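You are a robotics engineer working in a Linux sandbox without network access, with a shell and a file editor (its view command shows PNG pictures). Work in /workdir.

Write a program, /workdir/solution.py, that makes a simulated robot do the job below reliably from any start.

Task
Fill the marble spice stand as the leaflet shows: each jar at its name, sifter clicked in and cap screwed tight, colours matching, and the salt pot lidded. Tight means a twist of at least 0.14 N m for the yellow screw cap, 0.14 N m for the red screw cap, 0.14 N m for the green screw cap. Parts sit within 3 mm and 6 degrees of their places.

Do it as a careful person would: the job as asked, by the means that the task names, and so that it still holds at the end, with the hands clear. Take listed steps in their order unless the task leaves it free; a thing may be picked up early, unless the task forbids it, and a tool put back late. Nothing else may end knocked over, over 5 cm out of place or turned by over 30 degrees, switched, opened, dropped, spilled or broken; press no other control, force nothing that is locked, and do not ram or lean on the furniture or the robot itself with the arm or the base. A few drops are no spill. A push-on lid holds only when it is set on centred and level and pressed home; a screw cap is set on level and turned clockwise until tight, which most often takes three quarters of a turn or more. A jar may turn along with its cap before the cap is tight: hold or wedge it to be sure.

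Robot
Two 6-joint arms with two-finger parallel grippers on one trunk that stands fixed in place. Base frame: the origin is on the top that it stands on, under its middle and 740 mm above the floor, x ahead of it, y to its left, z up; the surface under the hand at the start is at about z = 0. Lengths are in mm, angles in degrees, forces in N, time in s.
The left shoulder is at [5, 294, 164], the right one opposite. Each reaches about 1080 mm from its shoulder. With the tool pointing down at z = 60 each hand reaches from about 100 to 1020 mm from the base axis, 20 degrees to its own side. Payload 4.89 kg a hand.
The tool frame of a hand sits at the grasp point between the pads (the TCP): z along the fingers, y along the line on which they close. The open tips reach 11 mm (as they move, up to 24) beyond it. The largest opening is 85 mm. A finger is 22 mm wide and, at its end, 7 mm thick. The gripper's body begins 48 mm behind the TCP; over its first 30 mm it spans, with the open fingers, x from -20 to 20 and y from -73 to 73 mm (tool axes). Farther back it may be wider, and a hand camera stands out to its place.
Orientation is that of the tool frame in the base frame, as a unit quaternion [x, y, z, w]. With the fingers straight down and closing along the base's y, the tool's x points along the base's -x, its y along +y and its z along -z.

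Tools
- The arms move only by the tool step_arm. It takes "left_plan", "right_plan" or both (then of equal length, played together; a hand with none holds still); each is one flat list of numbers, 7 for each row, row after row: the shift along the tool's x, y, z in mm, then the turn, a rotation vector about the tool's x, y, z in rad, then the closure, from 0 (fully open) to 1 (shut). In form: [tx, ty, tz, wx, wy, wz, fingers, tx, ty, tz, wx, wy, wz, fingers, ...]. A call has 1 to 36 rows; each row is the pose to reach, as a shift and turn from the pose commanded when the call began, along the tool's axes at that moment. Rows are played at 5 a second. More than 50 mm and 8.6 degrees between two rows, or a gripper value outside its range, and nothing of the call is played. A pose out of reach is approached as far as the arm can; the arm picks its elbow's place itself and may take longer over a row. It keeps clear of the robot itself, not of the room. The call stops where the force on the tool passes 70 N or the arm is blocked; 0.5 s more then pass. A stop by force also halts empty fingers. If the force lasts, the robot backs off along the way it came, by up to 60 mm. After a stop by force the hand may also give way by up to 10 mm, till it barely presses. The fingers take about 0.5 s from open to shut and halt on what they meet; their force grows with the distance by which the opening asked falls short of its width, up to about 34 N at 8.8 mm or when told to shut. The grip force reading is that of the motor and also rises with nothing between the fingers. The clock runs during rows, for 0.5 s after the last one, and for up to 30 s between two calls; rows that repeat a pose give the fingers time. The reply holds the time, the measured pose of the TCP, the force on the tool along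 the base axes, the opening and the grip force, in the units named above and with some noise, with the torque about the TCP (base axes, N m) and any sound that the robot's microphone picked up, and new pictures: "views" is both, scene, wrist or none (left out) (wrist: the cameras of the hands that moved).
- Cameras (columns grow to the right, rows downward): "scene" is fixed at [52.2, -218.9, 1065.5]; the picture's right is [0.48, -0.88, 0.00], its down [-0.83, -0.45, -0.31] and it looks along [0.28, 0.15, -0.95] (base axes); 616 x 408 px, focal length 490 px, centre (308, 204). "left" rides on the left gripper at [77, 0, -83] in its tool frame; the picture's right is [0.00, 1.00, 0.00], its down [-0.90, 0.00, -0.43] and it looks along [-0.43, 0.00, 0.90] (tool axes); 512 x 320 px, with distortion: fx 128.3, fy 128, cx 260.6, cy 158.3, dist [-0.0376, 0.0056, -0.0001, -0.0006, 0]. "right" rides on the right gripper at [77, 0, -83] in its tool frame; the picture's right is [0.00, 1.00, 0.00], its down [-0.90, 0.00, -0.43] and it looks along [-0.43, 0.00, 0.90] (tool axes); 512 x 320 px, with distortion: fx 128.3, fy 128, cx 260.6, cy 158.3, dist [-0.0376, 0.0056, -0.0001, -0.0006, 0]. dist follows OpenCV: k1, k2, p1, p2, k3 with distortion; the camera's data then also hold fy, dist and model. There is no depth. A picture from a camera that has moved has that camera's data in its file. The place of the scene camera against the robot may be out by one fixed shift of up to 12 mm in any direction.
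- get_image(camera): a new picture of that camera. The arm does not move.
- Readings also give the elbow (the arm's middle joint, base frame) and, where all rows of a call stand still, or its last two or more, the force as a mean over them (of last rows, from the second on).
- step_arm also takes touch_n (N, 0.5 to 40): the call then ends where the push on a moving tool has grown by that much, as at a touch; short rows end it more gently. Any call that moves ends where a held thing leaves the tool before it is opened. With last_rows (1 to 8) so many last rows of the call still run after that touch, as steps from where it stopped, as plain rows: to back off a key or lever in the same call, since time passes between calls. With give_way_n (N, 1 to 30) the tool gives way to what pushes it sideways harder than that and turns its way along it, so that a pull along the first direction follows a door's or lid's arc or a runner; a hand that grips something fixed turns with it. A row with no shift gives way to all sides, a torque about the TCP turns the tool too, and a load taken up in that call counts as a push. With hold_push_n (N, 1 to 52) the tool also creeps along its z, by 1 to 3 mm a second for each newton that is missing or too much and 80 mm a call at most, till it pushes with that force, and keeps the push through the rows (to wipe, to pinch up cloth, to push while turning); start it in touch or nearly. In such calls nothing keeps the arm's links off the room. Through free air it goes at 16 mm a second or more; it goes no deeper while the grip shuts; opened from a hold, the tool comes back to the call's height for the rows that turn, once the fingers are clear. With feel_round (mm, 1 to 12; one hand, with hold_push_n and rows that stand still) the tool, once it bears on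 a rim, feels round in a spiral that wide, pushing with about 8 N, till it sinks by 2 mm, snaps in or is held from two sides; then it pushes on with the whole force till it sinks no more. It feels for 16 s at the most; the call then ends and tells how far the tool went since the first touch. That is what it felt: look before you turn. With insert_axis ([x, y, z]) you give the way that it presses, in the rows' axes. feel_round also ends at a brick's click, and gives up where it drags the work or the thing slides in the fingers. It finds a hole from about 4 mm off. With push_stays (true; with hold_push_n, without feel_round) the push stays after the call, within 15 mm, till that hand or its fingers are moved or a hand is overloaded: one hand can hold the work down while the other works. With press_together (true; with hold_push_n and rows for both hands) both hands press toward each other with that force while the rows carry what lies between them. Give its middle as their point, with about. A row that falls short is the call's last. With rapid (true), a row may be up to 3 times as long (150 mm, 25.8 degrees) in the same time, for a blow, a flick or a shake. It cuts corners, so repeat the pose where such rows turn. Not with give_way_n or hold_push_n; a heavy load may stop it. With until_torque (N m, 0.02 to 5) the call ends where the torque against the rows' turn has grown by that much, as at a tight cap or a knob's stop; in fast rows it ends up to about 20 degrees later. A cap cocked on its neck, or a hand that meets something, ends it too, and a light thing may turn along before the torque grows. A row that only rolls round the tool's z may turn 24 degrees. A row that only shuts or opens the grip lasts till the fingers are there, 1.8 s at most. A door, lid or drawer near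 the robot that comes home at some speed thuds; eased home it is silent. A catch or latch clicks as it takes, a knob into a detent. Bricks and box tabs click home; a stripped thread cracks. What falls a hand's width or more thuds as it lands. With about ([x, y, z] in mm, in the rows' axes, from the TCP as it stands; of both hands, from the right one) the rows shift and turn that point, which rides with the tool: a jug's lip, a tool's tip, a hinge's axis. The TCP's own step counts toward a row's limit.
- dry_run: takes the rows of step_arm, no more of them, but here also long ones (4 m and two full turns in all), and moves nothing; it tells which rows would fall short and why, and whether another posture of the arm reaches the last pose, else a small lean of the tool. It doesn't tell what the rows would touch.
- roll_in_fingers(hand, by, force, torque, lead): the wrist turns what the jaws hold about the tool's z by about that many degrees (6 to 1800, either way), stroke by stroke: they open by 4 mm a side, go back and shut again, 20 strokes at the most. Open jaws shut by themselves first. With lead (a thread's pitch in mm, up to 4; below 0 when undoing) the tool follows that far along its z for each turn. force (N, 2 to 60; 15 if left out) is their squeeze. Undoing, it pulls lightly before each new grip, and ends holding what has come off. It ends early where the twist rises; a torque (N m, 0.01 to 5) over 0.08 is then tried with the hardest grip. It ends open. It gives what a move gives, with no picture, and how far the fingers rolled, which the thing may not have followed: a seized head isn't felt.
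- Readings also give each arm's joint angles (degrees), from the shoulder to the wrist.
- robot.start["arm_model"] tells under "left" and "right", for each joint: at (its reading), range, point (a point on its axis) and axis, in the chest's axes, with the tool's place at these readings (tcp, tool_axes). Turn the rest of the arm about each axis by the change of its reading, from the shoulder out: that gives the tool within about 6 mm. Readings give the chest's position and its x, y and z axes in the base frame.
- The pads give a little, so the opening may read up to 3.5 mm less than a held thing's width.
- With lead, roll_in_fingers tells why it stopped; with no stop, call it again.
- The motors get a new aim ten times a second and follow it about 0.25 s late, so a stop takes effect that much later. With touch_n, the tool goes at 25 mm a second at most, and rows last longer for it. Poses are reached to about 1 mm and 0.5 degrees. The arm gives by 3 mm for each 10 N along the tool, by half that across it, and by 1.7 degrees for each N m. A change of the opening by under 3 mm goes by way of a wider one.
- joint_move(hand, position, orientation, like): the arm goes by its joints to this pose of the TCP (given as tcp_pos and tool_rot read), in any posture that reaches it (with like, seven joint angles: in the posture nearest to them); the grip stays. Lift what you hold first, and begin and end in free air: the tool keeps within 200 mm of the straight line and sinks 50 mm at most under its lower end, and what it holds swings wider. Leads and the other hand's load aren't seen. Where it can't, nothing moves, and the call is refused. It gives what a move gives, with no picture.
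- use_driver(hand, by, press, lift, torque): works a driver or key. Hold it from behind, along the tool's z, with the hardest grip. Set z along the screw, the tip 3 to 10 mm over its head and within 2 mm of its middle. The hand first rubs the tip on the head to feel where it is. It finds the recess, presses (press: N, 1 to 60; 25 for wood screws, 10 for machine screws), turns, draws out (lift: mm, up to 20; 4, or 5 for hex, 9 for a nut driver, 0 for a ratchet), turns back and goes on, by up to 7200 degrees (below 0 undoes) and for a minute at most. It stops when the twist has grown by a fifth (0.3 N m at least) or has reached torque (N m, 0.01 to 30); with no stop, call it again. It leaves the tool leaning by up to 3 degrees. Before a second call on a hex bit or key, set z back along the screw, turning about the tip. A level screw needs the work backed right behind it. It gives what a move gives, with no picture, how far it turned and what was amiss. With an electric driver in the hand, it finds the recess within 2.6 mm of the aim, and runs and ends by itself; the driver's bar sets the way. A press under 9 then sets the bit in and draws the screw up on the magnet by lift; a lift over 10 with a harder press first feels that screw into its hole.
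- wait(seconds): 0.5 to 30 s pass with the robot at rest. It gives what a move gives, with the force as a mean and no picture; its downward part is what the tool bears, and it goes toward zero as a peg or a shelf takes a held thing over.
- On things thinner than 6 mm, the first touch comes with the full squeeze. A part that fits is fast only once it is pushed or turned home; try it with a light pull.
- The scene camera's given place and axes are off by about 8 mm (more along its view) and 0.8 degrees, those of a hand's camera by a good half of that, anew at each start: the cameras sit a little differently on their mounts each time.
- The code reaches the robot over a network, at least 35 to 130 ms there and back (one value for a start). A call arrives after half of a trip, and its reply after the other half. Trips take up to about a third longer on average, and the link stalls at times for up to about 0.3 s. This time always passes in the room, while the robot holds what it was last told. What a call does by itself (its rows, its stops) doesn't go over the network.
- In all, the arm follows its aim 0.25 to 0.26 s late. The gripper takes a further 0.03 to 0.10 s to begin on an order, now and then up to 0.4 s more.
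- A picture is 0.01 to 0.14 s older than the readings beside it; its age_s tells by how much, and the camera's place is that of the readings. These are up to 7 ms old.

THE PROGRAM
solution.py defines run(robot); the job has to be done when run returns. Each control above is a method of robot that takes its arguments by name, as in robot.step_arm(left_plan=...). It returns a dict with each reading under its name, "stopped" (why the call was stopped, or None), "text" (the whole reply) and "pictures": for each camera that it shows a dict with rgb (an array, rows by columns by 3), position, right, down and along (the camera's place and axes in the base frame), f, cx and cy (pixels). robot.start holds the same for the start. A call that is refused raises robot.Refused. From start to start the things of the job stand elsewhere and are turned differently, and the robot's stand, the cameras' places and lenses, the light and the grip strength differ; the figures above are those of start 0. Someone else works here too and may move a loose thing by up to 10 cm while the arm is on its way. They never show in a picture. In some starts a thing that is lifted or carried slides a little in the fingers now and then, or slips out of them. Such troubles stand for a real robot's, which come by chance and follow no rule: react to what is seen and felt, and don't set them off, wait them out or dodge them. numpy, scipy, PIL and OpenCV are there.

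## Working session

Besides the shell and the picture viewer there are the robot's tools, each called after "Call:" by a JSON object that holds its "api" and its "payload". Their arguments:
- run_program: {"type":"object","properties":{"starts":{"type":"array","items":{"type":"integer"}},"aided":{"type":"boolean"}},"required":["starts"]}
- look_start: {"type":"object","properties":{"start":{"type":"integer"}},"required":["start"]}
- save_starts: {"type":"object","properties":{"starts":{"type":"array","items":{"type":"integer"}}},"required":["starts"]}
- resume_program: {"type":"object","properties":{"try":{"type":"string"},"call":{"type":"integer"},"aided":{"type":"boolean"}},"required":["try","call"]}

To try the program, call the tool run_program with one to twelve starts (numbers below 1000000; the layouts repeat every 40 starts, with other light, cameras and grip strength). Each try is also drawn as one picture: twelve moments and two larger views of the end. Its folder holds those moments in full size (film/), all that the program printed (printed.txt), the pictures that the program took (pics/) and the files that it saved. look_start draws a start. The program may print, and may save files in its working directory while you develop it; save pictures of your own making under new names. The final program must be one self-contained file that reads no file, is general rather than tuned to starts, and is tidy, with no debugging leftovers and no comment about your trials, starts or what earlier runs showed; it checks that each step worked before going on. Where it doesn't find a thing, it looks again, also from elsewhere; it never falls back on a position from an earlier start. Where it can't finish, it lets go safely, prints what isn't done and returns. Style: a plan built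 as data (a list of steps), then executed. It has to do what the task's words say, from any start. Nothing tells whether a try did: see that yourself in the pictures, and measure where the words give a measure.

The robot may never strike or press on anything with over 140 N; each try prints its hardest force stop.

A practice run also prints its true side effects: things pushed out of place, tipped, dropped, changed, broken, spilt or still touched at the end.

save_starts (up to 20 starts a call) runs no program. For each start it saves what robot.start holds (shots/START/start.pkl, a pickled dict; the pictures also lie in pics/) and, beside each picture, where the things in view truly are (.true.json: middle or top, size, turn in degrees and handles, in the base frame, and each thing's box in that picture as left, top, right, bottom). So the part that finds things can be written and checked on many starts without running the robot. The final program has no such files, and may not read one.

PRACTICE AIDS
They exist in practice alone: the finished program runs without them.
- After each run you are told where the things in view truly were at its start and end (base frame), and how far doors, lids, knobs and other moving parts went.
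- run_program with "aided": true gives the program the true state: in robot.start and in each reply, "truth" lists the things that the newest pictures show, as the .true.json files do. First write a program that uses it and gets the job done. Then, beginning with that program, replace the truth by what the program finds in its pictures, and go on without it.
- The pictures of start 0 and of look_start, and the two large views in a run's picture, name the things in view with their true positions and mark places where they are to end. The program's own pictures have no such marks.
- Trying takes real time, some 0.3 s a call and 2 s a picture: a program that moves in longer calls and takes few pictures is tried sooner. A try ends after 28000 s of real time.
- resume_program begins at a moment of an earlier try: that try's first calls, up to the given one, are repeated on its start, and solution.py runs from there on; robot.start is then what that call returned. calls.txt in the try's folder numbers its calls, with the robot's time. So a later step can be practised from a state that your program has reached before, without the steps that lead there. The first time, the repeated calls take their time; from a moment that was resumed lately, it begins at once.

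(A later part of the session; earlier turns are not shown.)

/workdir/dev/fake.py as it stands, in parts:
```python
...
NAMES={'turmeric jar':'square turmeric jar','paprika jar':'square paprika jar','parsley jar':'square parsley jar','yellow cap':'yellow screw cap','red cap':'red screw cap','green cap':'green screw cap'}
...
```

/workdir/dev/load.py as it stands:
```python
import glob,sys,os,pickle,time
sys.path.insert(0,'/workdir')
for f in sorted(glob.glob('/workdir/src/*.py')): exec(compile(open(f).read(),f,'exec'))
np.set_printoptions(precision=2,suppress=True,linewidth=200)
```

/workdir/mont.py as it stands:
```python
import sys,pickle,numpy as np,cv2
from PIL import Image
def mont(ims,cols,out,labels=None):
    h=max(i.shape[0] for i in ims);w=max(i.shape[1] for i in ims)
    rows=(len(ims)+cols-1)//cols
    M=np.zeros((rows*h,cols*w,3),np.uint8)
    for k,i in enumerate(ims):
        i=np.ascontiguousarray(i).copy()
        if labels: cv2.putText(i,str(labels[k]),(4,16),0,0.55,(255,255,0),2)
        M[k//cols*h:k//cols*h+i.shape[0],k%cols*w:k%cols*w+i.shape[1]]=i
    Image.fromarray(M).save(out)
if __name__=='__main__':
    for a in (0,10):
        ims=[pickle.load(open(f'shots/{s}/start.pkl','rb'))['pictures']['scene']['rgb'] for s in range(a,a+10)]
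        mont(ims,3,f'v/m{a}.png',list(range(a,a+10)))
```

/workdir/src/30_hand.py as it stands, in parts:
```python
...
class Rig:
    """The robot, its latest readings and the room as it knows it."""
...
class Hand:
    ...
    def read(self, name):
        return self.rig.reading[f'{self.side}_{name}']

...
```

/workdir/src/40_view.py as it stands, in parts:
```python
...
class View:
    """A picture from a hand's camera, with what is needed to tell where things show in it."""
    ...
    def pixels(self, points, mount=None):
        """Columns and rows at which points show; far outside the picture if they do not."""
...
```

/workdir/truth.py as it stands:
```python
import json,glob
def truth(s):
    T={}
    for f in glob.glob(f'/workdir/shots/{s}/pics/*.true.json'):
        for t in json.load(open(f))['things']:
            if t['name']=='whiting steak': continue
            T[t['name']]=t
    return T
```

Call:
{"api": "run_program", "payload": {"starts": [14,21,26,35,37,39,43,50,55,67], "aided": true}}

```text
start 14: the program ran to its end; ended at 155 s after 106 calls; force stops 0; side effects: none; picture: runs/013_start14/film.png
truly, at the start (base frame, mm): marble spice stand middle [342.0, 14.0, 20.0], turned -87.0 degrees; square turmeric jar middle [303.0, 251.0, 52.0], turned -108.0 degrees; square paprika jar middle [514.0, 331.0, 22.0], turned 69.0 degrees; salt pot middle [449.0, 52.0, 28.0], turned 126.0 degrees; salt pot lid middle [590.0, -260.0, 14.0], turned 31.0 degrees; yellow sifter middle [231.0, -321.0, 13.0], turned 128.0 degrees; yellow screw cap middle [424.0, -382.0, 18.0], turned 13.0 degrees; red sifter middle [192.0, -429.0, 5.0], turned 120.0 degrees; red screw cap middle [340.0, -203.0, 18.0], turned 90.0 degrees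; green sifter middle [282.0, -201.0, 13.0], turned 4.0 degrees; green screw cap middle [374.0, -275.0, 18.0], turned 52.0 degrees; spice stand leaflet middle [623.0, 50.0, 133.0], turned -92.0 degrees; grey cap board middle [340.0, -273.0, 4.0], turned -90.0 degrees; whiting steak middle [592.0, 459.0, 17.0], turned -84.0 degrees; whiting steak middle [648.0, 462.0, 17.0], turned 98.0 degrees; beige jar board middle [332.0, 331.0, 4.0], turned -91.0 degrees
truly, at the end (base frame, mm): marble spice stand middle [342.0, 14.0, 20.0], turned -87.0 degrees; square turmeric jar middle [303.0, 251.0, 52.0], turned -108.0 degrees; square paprika jar middle [514.0, 331.0, 22.0], turned 69.0 degrees; salt pot middle [449.0, 52.0, 28.0], turned 126.0 degrees; salt pot lid middle [590.0, -260.0, 14.0], turned 31.0 degrees; yellow sifter middle [231.0, -321.0, 13.0], turned 128.0 degrees; yellow screw cap middle [424.0, -382.0, 18.0], turned 13.0 degrees; red sifter middle [192.0, -429.0, 5.0], turned 120.0 degrees; red screw cap middle [340.0, -203.0, 18.0], turned 90.0 degrees; green sifter middle [282.0, -201.0, 13.0], turned 4.0 degrees; green screw cap middle [374.0, -275.0, 18.0], turned 52.0 degrees; beige jar board middle [332.0, 331.0, 4.0], turned -91.0 degrees; whiting steak middle [592.0, 459.0, 17.0], turned -84.0 degrees; grey cap board middle [340.0, -273.0, 4.0], turned -90.0 degrees; whiting steak middle [592.0, 524.0, 17.0], turned 95.0 degrees; whiting steak middle [648.0, 462.0, 17.0], turned 98.0 degrees
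t 155.1 49

start 21: the program ran to its end; ended at 171 s after 107 calls; force stops 0; side effects: none; picture: runs/013_start21/film.png
truly, at the start (base frame, mm): marble spice stand middle [283.0, -87.0, 20.0], turned 46.0 degrees; square turmeric jar middle [254.0, 168.0, 52.0], turned 169.0 degrees; square paprika jar middle [419.0, 265.0, 52.0], turned -132.0 degrees; square parsley jar middle [154.0, 254.0, 22.0], turned 86.0 degrees; salt pot middle [460.0, 174.0, 32.0], turned -17.0 degrees; salt pot lid middle [424.0, -388.0, 22.0], turned -131.0 degrees; yellow sifter middle [267.0, -349.0, 13.0], turned 20.0 degrees; yellow screw cap middle [298.0, -447.0, 18.0], turned 108.0 degrees; red sifter middle [209.0, -520.0, 5.0], turned -92.0 degrees; red screw cap middle [332.0, -272.0, 18.0], turned -169.0 degrees; green sifter middle [195.0, -287.0, 10.0], turned -67.0 degrees; green screw cap middle [331.0, -374.0, 18.0], turned 95.0 degrees; spice stand leaflet middle [609.0, -56.0, 133.0], turned -93.0 degrees; checked tea towel middle [146.0, -938.0, 2.0]; beige jar board middle [338.0, 213.0, 4.0], turned -94.0 degrees; grey cap board middle [331.0, -374.0, 4.0], turned -85.0 degrees
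truly, at the end (base frame, mm): marble spice stand middle [283.0, -87.0, 20.0], turned 46.0 degrees; square turmeric jar middle [254.0, 168.0, 52.0], turned 169.0 degrees; square paprika jar middle [419.0, 265.0, 52.0], turned -132.0 degrees; square parsley jar middle [154.0, 254.0, 22.0], turned 86.0 degrees; salt pot middle [460.0, 174.0, 32.0], turned -17.0 degrees; salt pot lid middle [424.0, -388.0, 22.0], turned -131.0 degrees; yellow sifter middle [267.0, -349.0, 13.0], turned 20.0 degrees; yellow screw cap middle [298.0, -447.0, 18.0], turned 108.0 degrees; red sifter middle [209.0, -520.0, 5.0], turned -92.0 degrees; red screw cap middle [332.0, -272.0, 18.0], turned -169.0 degrees; green sifter middle [195.0, -287.0, 10.0], turned -67.0 degrees; green screw cap middle [331.0, -374.0, 18.0], turned 95.0 degrees; grey cap board middle [331.0, -374.0, 4.0], turned -85.0 degrees; whiting steak middle [592.0, 424.0, 17.0], turned 95.0 degrees; whiting steak middle [591.0, 483.0, 17.0], turned -102.0 degrees; whiting steak middle [592.0, 359.0, 17.0], turned -84.0 degrees
t 171.2 49

start 26: the program ran to its end; ended at 139 s after 105 calls; force stops 0; side effects: none; picture: runs/013_start26/film.png
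truly, at the start (base frame, mm): marble spice stand middle [343.0, -35.0, 20.0], turned -173.0 degrees; square turmeric jar middle [295.0, 202.0, 52.0], turned 112.0 degrees; square paprika jar middle [501.0, 384.0, 22.0], turned -179.0 degrees; salt pot middle [439.0, 262.0, 36.0], turned -108.0 degrees; salt pot lid middle [526.0, -326.0, 14.0], turned -4.0 degrees; yellow sifter middle [264.0, -265.0, 13.0], turned 70.0 degrees; yellow screw cap middle [340.0, -453.0, 16.0], turned -60.0 degrees; red sifter middle [193.0, -358.0, 13.0], turned 15.0 degrees; red screw cap middle [332.0, -260.0, 18.0], turned 79.0 degrees; green sifter middle [272.0, -173.0, 5.0], turned 152.0 degrees; green screw cap middle [319.0, -328.0, 18.0], turned 79.0 degrees; spice stand leaflet middle [622.0, -36.0, 133.0], turned -92.0 degrees; grey cap board middle [319.0, -328.0, 4.0], turned -101.0 degrees; beige jar board middle [357.0, 255.0, 4.0], turned -67.0 degrees
truly, at the end (base frame, mm): marble spice stand middle [343.0, -35.0, 20.0], turned -173.0 degrees; square turmeric jar middle [295.0, 202.0, 52.0], turned 112.0 degrees; square paprika jar middle [501.0, 384.0, 22.0], turned -179.0 degrees; salt pot middle [439.0, 262.0, 36.0], turned -108.0 degrees; salt pot lid middle [487.0, -367.0, 14.0], turned -4.0 degrees; yellow sifter middle [264.0, -265.0, 13.0], turned 70.0 degrees; yellow screw cap middle [340.0, -453.0, 16.0], turned -60.0 degrees; red sifter middle [193.0, -358.0, 13.0], turned 15.0 degrees; red screw cap middle [332.0, -260.0, 18.0], turned 79.0 degrees; green sifter middle [272.0, -173.0, 5.0], turned 152.0 degrees; green screw cap middle [319.0, -328.0, 18.0], turned 79.0 degrees; grey cap board middle [319.0, -328.0, 4.0], turned -101.0 degrees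; whiting steak middle [592.0, 409.0, 17.0], turned -84.0 degrees; whiting steak middle [592.0, 473.0, 17.0], turned 95.0 degrees; whiting steak middle [591.0, 533.0, 17.0], turned -102.0 degrees; beige jar board middle [357.0, 255.0, 4.0], turned -67.0 degrees
t 139.1 49

start 35: the program ran to its end; ended at 170 s after 105 calls; force stops 0; side effects: none; picture: runs/013_start35/film.png
truly, at the start (base frame, mm): marble spice stand middle [245.0, -111.0, 20.0], turned 171.0 degrees; square turmeric jar middle [161.0, 217.0, 22.0], turned -169.0 degrees; square paprika jar middle [413.0, 295.0, 52.0], turned -22.0 degrees; salt pot middle [402.0, 179.0, 36.0], turned 18.0 degrees; salt pot lid middle [445.0, -332.0, 22.0], turned 165.0 degrees; yellow sifter middle [65.0, -296.0, 5.0], turned 141.0 degrees; yellow screw cap middle [353.0, -435.0, 18.0], turned 89.0 degrees; red sifter middle [288.0, -438.0, 13.0], turned -40.0 degrees; red screw cap middle [306.0, -298.0, 18.0], turned 105.0 degrees; green sifter middle [180.0, -233.0, 5.0], turned -63.0 degrees; green screw cap middle [310.0, -368.0, 18.0], turned -76.0 degrees; spice stand leaflet middle [607.0, -58.0, 133.0], turned -90.0 degrees; grey cap board middle [354.0, -365.0, 4.0], turned -91.0 degrees; beige jar board middle [340.0, 202.0, 4.0], turned -90.0 degrees; whiting steak middle [592.0, 359.0, 17.0], turned -84.0 degrees; whiting steak middle [648.0, 362.0, 17.0], turned 98.0 degrees
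truly, at the end (base frame, mm): marble spice stand middle [245.0, -111.0, 20.0], turned 171.0 degrees; square turmeric jar middle [161.0, 217.0, 22.0], turned -169.0 degrees; square paprika jar middle [413.0, 295.0, 52.0], turned -22.0 degrees; square parsley jar middle [202.0, 361.0, 44.0], turned -180.0 degrees; salt pot middle [402.0, 179.0, 36.0], turned 18.0 degrees; salt pot lid middle [445.0, -332.0, 22.0], turned 165.0 degrees; yellow sifter middle [65.0, -296.0, 5.0], turned 141.0 degrees; yellow screw cap middle [353.0, -435.0, 18.0], turned 89.0 degrees; red sifter middle [288.0, -438.0, 13.0], turned -40.0 degrees; red screw cap middle [306.0, -298.0, 18.0], turned 105.0 degrees; green sifter middle [180.0, -233.0, 5.0], turned -63.0 degrees; green screw cap middle [310.0, -368.0, 18.0], turned -76.0 degrees; grey cap board middle [354.0, -365.0, 4.0], turned -91.0 degrees; whiting steak middle [592.0, 424.0, 17.0], turned 95.0 degrees; whiting steak middle [591.0, 483.0, 17.0], turned -102.0 degrees; whiting steak middle [592.0, 359.0, 17.0], turned -84.0 degrees
yellow sifter there is no clear way for the right hand
t 169.7 48

start 37: the program ran to its end; ended at 136 s after 105 calls; force stops 0; side effects: none; picture: runs/013_start37/film.png
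truly, at the start (base frame, mm): marble spice stand middle [337.0, 25.0, 20.0], turned -92.0 degrees; square turmeric jar middle [196.0, 133.0, 44.0], turned 90.0 degrees; square paprika jar middle [507.0, 332.0, 22.0], turned -14.0 degrees; square parsley jar middle [289.0, 305.0, 52.0], turned 174.0 degrees; salt pot middle [433.0, 136.0, 28.0], turned 55.0 degrees; salt pot lid middle [446.0, -246.0, 22.0], turned -120.0 degrees; yellow sifter middle [201.0, -276.0, 5.0], turned 1.0 degrees; yellow screw cap middle [360.0, -400.0, 15.0], turned -83.0 degrees; red screw cap middle [348.0, -180.0, 18.0], turned -10.0 degrees; green sifter middle [182.0, -104.0, 5.0], turned 125.0 degrees; green screw cap middle [358.0, -301.0, 18.0], turned -149.0 degrees; spice stand leaflet middle [614.0, -3.0, 133.0], turned -89.0 degrees; whiting steak middle [592.0, 459.0, 17.0], turned -84.0 degrees; whiting steak middle [648.0, 462.0, 17.0], turned 98.0 degrees; beige jar board middle [326.0, 325.0, 4.0], turned -92.0 degrees; whiting steak middle [592.0, 524.0, 17.0], turned 95.0 degrees
truly, at the end (base frame, mm): marble spice stand middle [337.0, 25.0, 20.0], turned -92.0 degrees; square turmeric jar middle [196.0, 133.0, 44.0], turned 90.0 degrees; square paprika jar middle [507.0, 332.0, 22.0], turned -14.0 degrees; square parsley jar middle [289.0, 305.0, 52.0], turned 174.0 degrees; salt pot middle [433.0, 136.0, 28.0], turned 55.0 degrees; salt pot lid middle [446.0, -246.0, 22.0], turned -120.0 degrees; yellow sifter middle [201.0, -276.0, 5.0], turned 1.0 degrees; yellow screw cap middle [360.0, -400.0, 15.0], turned -83.0 degrees; red sifter middle [69.0, -280.0, 5.0], turned -44.0 degrees; red screw cap middle [348.0, -180.0, 18.0], turned -10.0 degrees;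 green sifter middle [182.0, -104.0, 5.0], turned 125.0 degrees; green screw cap middle [358.0, -301.0, 18.0], turned -149.0 degrees; beige jar board middle [326.0, 325.0, 4.0], turned -92.0 degrees; whiting steak middle [592.0, 459.0, 17.0], turned -84.0 degrees; grey cap board middle [361.0, -276.0, 4.0], turned -83.0 degrees; whiting steak middle [592.0, 524.0, 17.0], turned 95.0 degrees
t 136.0 49

start 39: the program ran to its end; ended at 158 s after 108 calls; force stops 0; side effects: none; picture: runs/013_start39/film.png
truly, at the start (base frame, mm): marble spice stand middle [303.0, 33.0, 20.0], turned -93.0 degrees; square turmeric jar middle [258.0, 314.0, 52.0], turned -179.0 degrees; square paprika jar middle [525.0, 328.0, 44.0], turned 178.0 degrees; square parsley jar middle [189.0, 326.0, 30.0], turned 102.0 degrees; salt pot middle [389.0, 286.0, 36.0], turned 3.0 degrees; salt pot lid middle [398.0, -258.0, 22.0], turned -69.0 degrees; yellow sifter middle [181.0, -258.0, 13.0], turned -96.0 degrees; yellow screw cap middle [272.0, -395.0, 18.0], turned -113.0 degrees; red sifter middle [205.0, -399.0, 13.0], turned -16.0 degrees; red screw cap middle [295.0, -227.0, 18.0], turned 91.0 degrees; green sifter middle [31.0, -128.0, 5.0], turned 150.0 degrees; green screw cap middle [296.0, -297.0, 18.0], turned 91.0 degrees; spice stand leaflet middle [573.0, 27.0, 133.0], turned -89.0 degrees; grey cap board middle [296.0, -297.0, 4.0], turned -89.0 degrees; beige jar board middle [293.0, 305.0, 4.0], turned -88.0 degrees; whiting steak middle [542.0, 459.0, 17.0], turned -84.0 degrees
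truly, at the end (base frame, mm): marble spice stand middle [303.0, 33.0, 20.0], turned -93.0 degrees; square turmeric jar middle [258.0, 314.0, 52.0], turned -179.0 degrees; square paprika jar middle [525.0, 328.0, 44.0], turned 178.0 degrees; square parsley jar middle [189.0, 326.0, 30.0], turned 102.0 degrees; salt pot middle [389.0, 286.0, 36.0], turned 3.0 degrees; salt pot lid middle [398.0, -258.0, 22.0], turned -69.0 degrees; yellow sifter middle [181.0, -258.0, 13.0], turned -96.0 degrees; yellow screw cap middle [272.0, -395.0, 18.0], turned -113.0 degrees; red sifter middle [205.0, -399.0, 13.0], turned -16.0 degrees; red screw cap middle [295.0, -227.0, 18.0], turned 91.0 degrees; green sifter middle [31.0, -128.0, 5.0], turned 150.0 degrees; green screw cap middle [296.0, -297.0, 18.0], turned 91.0 degrees; whiting steak middle [542.0, 459.0, 17.0], turned -84.0 degrees; whiting steak middle [542.0, 523.0, 17.0], turned 95.0 degrees; whiting steak middle [598.0, 461.0, 17.0], turned 98.0 degrees; whiting steak middle [541.0, 583.0, 17.0], turned -102.0 degrees
t 158.3 49

start 43: the program ran to its end; ended at 139 s after 105 calls; force stops 0; side effects: none; picture: runs/013_start43/film.png
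truly, at the start (base frame, mm): marble spice stand middle [287.0, -32.0, 20.0], turned 10.0 degrees; square paprika jar middle [408.0, 329.0, 44.0], turned 179.0 degrees; square parsley jar middle [244.0, 295.0, 52.0], turned 7.0 degrees; salt pot middle [476.0, 188.0, 28.0], turned -101.0 degrees; salt pot lid middle [472.0, -373.0, 22.0], turned 101.0 degrees; yellow sifter middle [284.0, -364.0, 13.0], turned 62.0 degrees; yellow screw cap middle [354.0, -454.0, 18.0], turned 89.0 degrees; red sifter middle [177.0, -510.0, 5.0], turned 5.0 degrees; red screw cap middle [389.0, -299.0, 18.0], turned 45.0 degrees; green screw cap middle [364.0, -377.0, 18.0], turned 0.0 degrees; spice stand leaflet middle [623.0, -92.0, 133.0], turned -93.0 degrees; whiting steak middle [648.0, 361.0, 17.0], turned 98.0 degrees; whiting steak middle [592.0, 359.0, 17.0], turned -84.0 degrees; grey cap board middle [356.0, -384.0, 4.0], turned -91.0 degrees; whiting steak middle [647.0, 421.0, 17.0], turned -98.0 degrees; whiting steak middle [592.0, 423.0, 17.0], turned 95.0 degrees
truly, at the end (base frame, mm): marble spice stand middle [287.0, -32.0, 20.0], turned 10.0 degrees; square turmeric jar middle [229.0, 153.0, 52.0], turned 82.0 degrees; square paprika jar middle [408.0, 329.0, 44.0], turned 179.0 degrees; square parsley jar middle [244.0, 295.0, 52.0], turned 7.0 degrees; salt pot middle [476.0, 188.0, 28.0], turned -101.0 degrees; salt pot lid middle [472.0, -373.0, 22.0], turned 101.0 degrees; yellow sifter middle [284.0, -364.0, 13.0], turned 62.0 degrees; yellow screw cap middle [437.0, -462.0, 18.0], turned 86.0 degrees; red sifter middle [177.0, -510.0, 5.0], turned 5.0 degrees; red screw cap middle [389.0, -299.0, 18.0], turned 45.0 degrees; green sifter middle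 [109.0, -285.0, 5.0], turned 55.0 degrees; green screw cap middle [364.0, -377.0, 18.0], turned 0.0 degrees; grey cap board middle [356.0, -384.0, 4.0], turned -91.0 degrees; whiting steak middle [592.0, 423.0, 17.0], turned 95.0 degrees; whiting steak middle [591.0, 483.0, 17.0], turned -102.0 degrees; whiting steak middle [592.0, 359.0, 17.0], turned -84.0 degrees
t 139.0 49

start 50: the program ran to its end; ended at 152 s after 105 calls; force stops 0; side effects: none; picture: runs/013_start50/film.png
truly, at the start (base frame, mm): marble spice stand middle [365.0, 72.0, 20.0], turned -101.0 degrees; square turmeric jar middle [296.0, 302.0, 52.0], turned -76.0 degrees; square paprika jar middle [563.0, 394.0, 44.0], turned 16.0 degrees; square parsley jar middle [247.0, 413.0, 52.0], turned -143.0 degrees; salt pot middle [411.0, 297.0, 36.0], turned -36.0 degrees; salt pot lid middle [557.0, -241.0, 14.0], turned 68.0 degrees; yellow sifter middle [273.0, -252.0, 13.0], turned -73.0 degrees; yellow screw cap middle [420.0, -338.0, 18.0], turned 22.0 degrees; red sifter middle [234.0, -358.0, 9.0], turned -107.0 degrees; red screw cap middle [332.0, -164.0, 18.0], turned 92.0 degrees; green sifter middle [240.0, -151.0, 13.0], turned 165.0 degrees; green screw cap middle [403.0, -236.0, 18.0], turned -5.0 degrees; spice stand leaflet middle [603.0, 69.0, 133.0], turned -85.0 degrees; grey cap board middle [334.0, -234.0, 4.0], turned -88.0 degrees; beige jar board middle [315.0, 352.0, 4.0], turned -86.0 degrees; whiting steak middle [592.0, 509.0, 17.0], turned -84.0 degrees
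truly, at the end (base frame, mm): marble spice stand middle [365.0, 72.0, 20.0], turned -101.0 degrees; square turmeric jar middle [296.0, 302.0, 52.0], turned -76.0 degrees; square paprika jar middle [563.0, 394.0, 44.0], turned 16.0 degrees; square parsley jar middle [247.0, 413.0, 52.0], turned -143.0 degrees; salt pot middle [411.0, 297.0, 36.0], turned -36.0 degrees; salt pot lid middle [557.0, -241.0, 14.0], turned 68.0 degrees; yellow sifter middle [273.0, -252.0, 13.0], turned -73.0 degrees; yellow screw cap middle [420.0, -338.0, 18.0], turned 22.0 degrees; red sifter middle [234.0, -358.0, 9.0], turned -107.0 degrees; red screw cap middle [332.0, -164.0, 18.0], turned 92.0 degrees; green sifter middle [240.0, -151.0, 13.0], turned 165.0 degrees; green screw cap middle [403.0, -236.0, 18.0], turned -5.0 degrees; beige jar board middle [315.0, 352.0, 4.0], turned -86.0 degrees; whiting steak middle [592.0, 509.0, 17.0], turned -84.0 degrees; whiting steak middle [592.0, 573.0, 17.0], turned 95.0 degrees; grey cap board middle [334.0, -234.0, 4.0], turned -88.0 degrees
t 151.6 49

start 55: the program ran to its end; ended at 183 s after 105 calls; force stops 0; side effects: none; picture: runs/013_start55/film.png
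truly, at the start (base frame, mm): marble spice stand middle [269.0, 7.0, 20.0], turned -19.0 degrees; square turmeric jar middle [131.0, 161.0, 44.0], turned -169.0 degrees; square paprika jar middle [362.0, 297.0, 52.0], turned -175.0 degrees; salt pot middle [364.0, 215.0, 36.0], turned -155.0 degrees; salt pot lid middle [392.0, -353.0, 22.0], turned 131.0 degrees; yellow sifter middle [106.0, -209.0, 5.0], turned 66.0 degrees; yellow screw cap middle [292.0, -395.0, 15.0], turned 13.0 degrees; red sifter middle [171.0, -364.0, 10.0], turned 117.0 degrees; red screw cap middle [323.0, -206.0, 18.0], turned 82.0 degrees; green sifter middle [250.0, -157.0, 13.0], turned 128.0 degrees; green screw cap middle [287.0, -270.0, 18.0], turned -144.0 degrees; spice stand leaflet middle [570.0, 22.0, 133.0], turned -90.0 degrees; grey cap board middle [313.0, -275.0, 4.0], turned -98.0 degrees
truly, at the end (base frame, mm): marble spice stand middle [269.0, 7.0, 20.0], turned -19.0 degrees; square turmeric jar middle [131.0, 161.0, 44.0], turned -169.0 degrees; square paprika jar middle [362.0, 297.0, 52.0], turned -175.0 degrees; square parsley jar middle [162.0, 353.0, 52.0], turned 165.0 degrees; salt pot middle [364.0, 215.0, 36.0], turned -155.0 degrees; salt pot lid middle [392.0, -353.0, 22.0], turned 131.0 degrees; yellow sifter middle [106.0, -209.0, 5.0], turned 66.0 degrees; yellow screw cap middle [292.0, -395.0, 15.0], turned 13.0 degrees; red sifter middle [171.0, -364.0, 10.0], turned 117.0 degrees; red screw cap middle [323.0, -206.0, 18.0], turned 82.0 degrees; green sifter middle [250.0, -157.0, 13.0], turned 128.0 degrees; green screw cap middle [287.0, -270.0, 18.0], turned -144.0 degrees; whiting steak middle [542.0, 459.0, 17.0], turned -84.0 degrees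; whiting steak middle [542.0, 523.0, 17.0], turned 95.0 degrees; whiting steak middle [598.0, 461.0, 17.0], turned 98.0 degrees; whiting steak middle [541.0, 583.0, 17.0], turned -102.0 degrees
yellow sifter there is no clear way for the right hand
red sifter there is no clear way for the right hand
t 183.2 47

start 67: the program ran to its end; ended at 131 s after 103 calls; force stops 0; side effects: none; picture: runs/013_start67/film.png
truly, at the start (base frame, mm): marble spice stand middle [355.0, 10.0, 20.0], turned 145.0 degrees; square turmeric jar middle [304.0, 233.0, 52.0], turned 13.0 degrees; square paprika jar middle [386.0, 409.0, 44.0], turned 59.0 degrees; square parsley jar middle [298.0, 309.0, 52.0], turned 180.0 degrees; salt pot middle [373.0, 236.0, 36.0], turned -79.0 degrees; salt pot lid middle [443.0, -314.0, 22.0], turned 90.0 degrees; yellow sifter middle [269.0, -253.0, 13.0], turned -86.0 degrees; yellow screw cap middle [365.0, -384.0, 18.0], turned 90.0 degrees; red sifter middle [154.0, -362.0, 5.0], turned -43.0 degrees; red screw cap middle [344.0, -226.0, 18.0], turned -76.0 degrees; green sifter middle [291.0, -153.0, 5.0], turned 140.0 degrees; green screw cap middle [365.0, -314.0, 18.0], turned 90.0 degrees; spice stand leaflet middle [624.0, -19.0, 133.0], turned -89.0 degrees; grey cap board middle [365.0, -314.0, 4.0], turned -90.0 degrees; beige jar board middle [340.0, 252.0, 4.0], turned -90.0 degrees; whiting steak middle [592.0, 409.0, 17.0], turned -84.0 degrees
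truly, at the end (base frame, mm): marble spice stand middle [355.0, 10.0, 20.0], turned 145.0 degrees; square turmeric jar middle [304.0, 233.0, 52.0], turned 13.0 degrees; square paprika jar middle [386.0, 409.0, 44.0], turned 59.0 degrees; square parsley jar middle [298.0, 309.0, 52.0], turned 180.0 degrees; salt pot middle [373.0, 236.0, 36.0], turned -79.0 degrees; salt pot lid middle [443.0, -314.0, 22.0], turned 90.0 degrees; yellow sifter middle [269.0, -253.0, 13.0], turned -86.0 degrees; yellow screw cap middle [365.0, -384.0, 18.0], turned 90.0 degrees; red sifter middle [154.0, -362.0, 5.0], turned -43.0 degrees; red screw cap middle [344.0, -226.0, 18.0], turned -76.0 degrees; green sifter middle [291.0, -153.0, 5.0], turned 140.0 degrees; green screw cap middle [365.0, -314.0, 18.0], turned 90.0 degrees; grey cap board middle [365.0, -314.0, 4.0], turned -90.0 degrees; whiting steak middle [592.0, 409.0, 17.0], turned -84.0 degrees; whiting steak middle [592.0, 473.0, 17.0], turned 95.0 degrees; whiting steak middle [591.0, 533.0, 17.0], turned -102.0 degrees
red sifter there is no clear way for the right hand
t 130.8 48
```

```bash
cd /workdir; cat > dev/data.py <<'E'
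exec(open('/workdir/dev/load.py').read()); exec(open('/workdir/dev/fake.py').read())
from mont import mont
RUNS={int(f.split('start')[1].split('/')[0]):f for f in sorted(glob.glob('/workdir/runs/01[13]_*/data.pkl'))}
class Rep(Fake):
    def get_image(s,camera): return {'pictures':{camera:s.pic}}
def load(s,f=None):
    D=pickle.load(open(f or RUNS[s],'rb')); r=Rep(D[0]['reading']); rig=Rig(r); V=[]
    for d in D:
        rig.reading.update(d['reading']); r.pic=d['pic']; v=View(getattr(rig,d['side'])); v.tag=d['tag']; v.truth=d['truth']; V.append(v)
    return rig,V
def tr(v,name): return v.truth.get(NAMES.get(name,name))
def crop(v,p,r=40,z=3,draw=None):
    u=v.pixels(np.array(p,float)); M=np.array([[z,0,z*(r-u[0])],[0,z,z*(r-u[1])]])
    im=cv2.warpAffine(np.clip(v.rgb,0,255).astype(np.uint8),M,(int(2*r*z),int(2*r*z)),flags=cv2.INTER_CUBIC)
    for pts,c in draw or []:
        for q in pts: cv2.circle(im,tuple(int(x*8) for x in M@[*q,1]),8,c,-1,shift=3)
    return im
E
cat > /tmp/a.py <<'E'
exec(open('dev/data.py').read())
ims=[];lab=[]
for s in RUNS:
    rig,V=load(s)
    for n in ('turmeric jar','paprika jar','parsley jar','salt pot'):
        v=[v for v in V if v.tag==n][0]; ims.append(crop(v,tr(v,n)['centre'],38,2.5)); lab.append(s)
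mont(ims,8,'v/a.png',lab)
E
python3 /tmp/a.py
```

```text
(no output)
```

View /workdir/v/a.png

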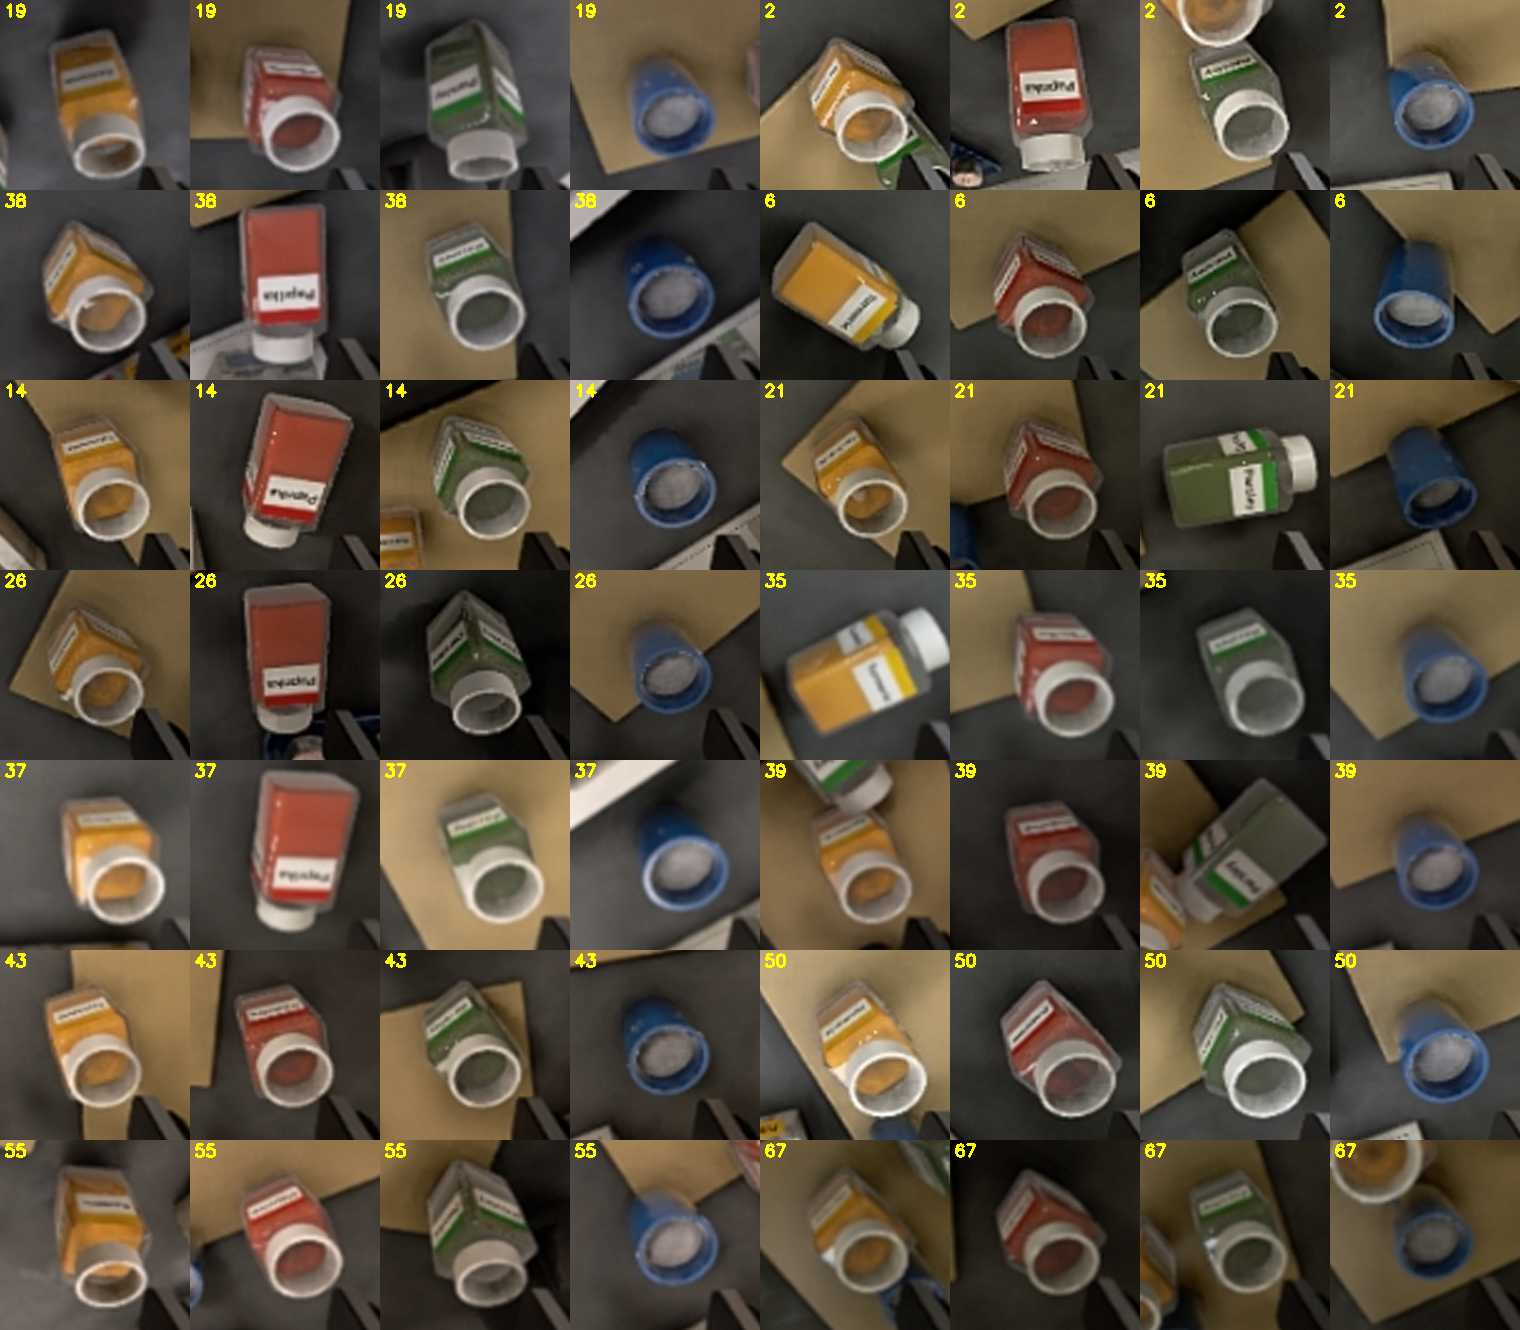

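```bash
cd /workdir && cat > /tmp/a.py <<'E'
exec(open('dev/data.py').read())
ims=[];lab=[]
for s in RUNS:
    rig,V=load(s)
    for n in ('yellow sifter','red sifter','green sifter','yellow cap','green cap','salt pot lid'):
        v=[v for v in V if v.tag==n][0]; ims.append(crop(v,tr(v,n)['centre'],25,2.5)); lab.append(f"{s} {tr(v,n)['tilt']}")
mont(ims,12,'v/a.png',lab)
ims=[]
for s in list(RUNS)[:6]:
    rig,V=load(s); S=[v for v in V if v.tag=='survey']
    ims+=[S[i].rgb.astype(np.uint8)[:240] for i in ((0,1,4) if s%2 else (5,8,9))]
mont(ims,3,'v/b.png')
E
python3 /tmp/a.py
```

```text
(no output)
```

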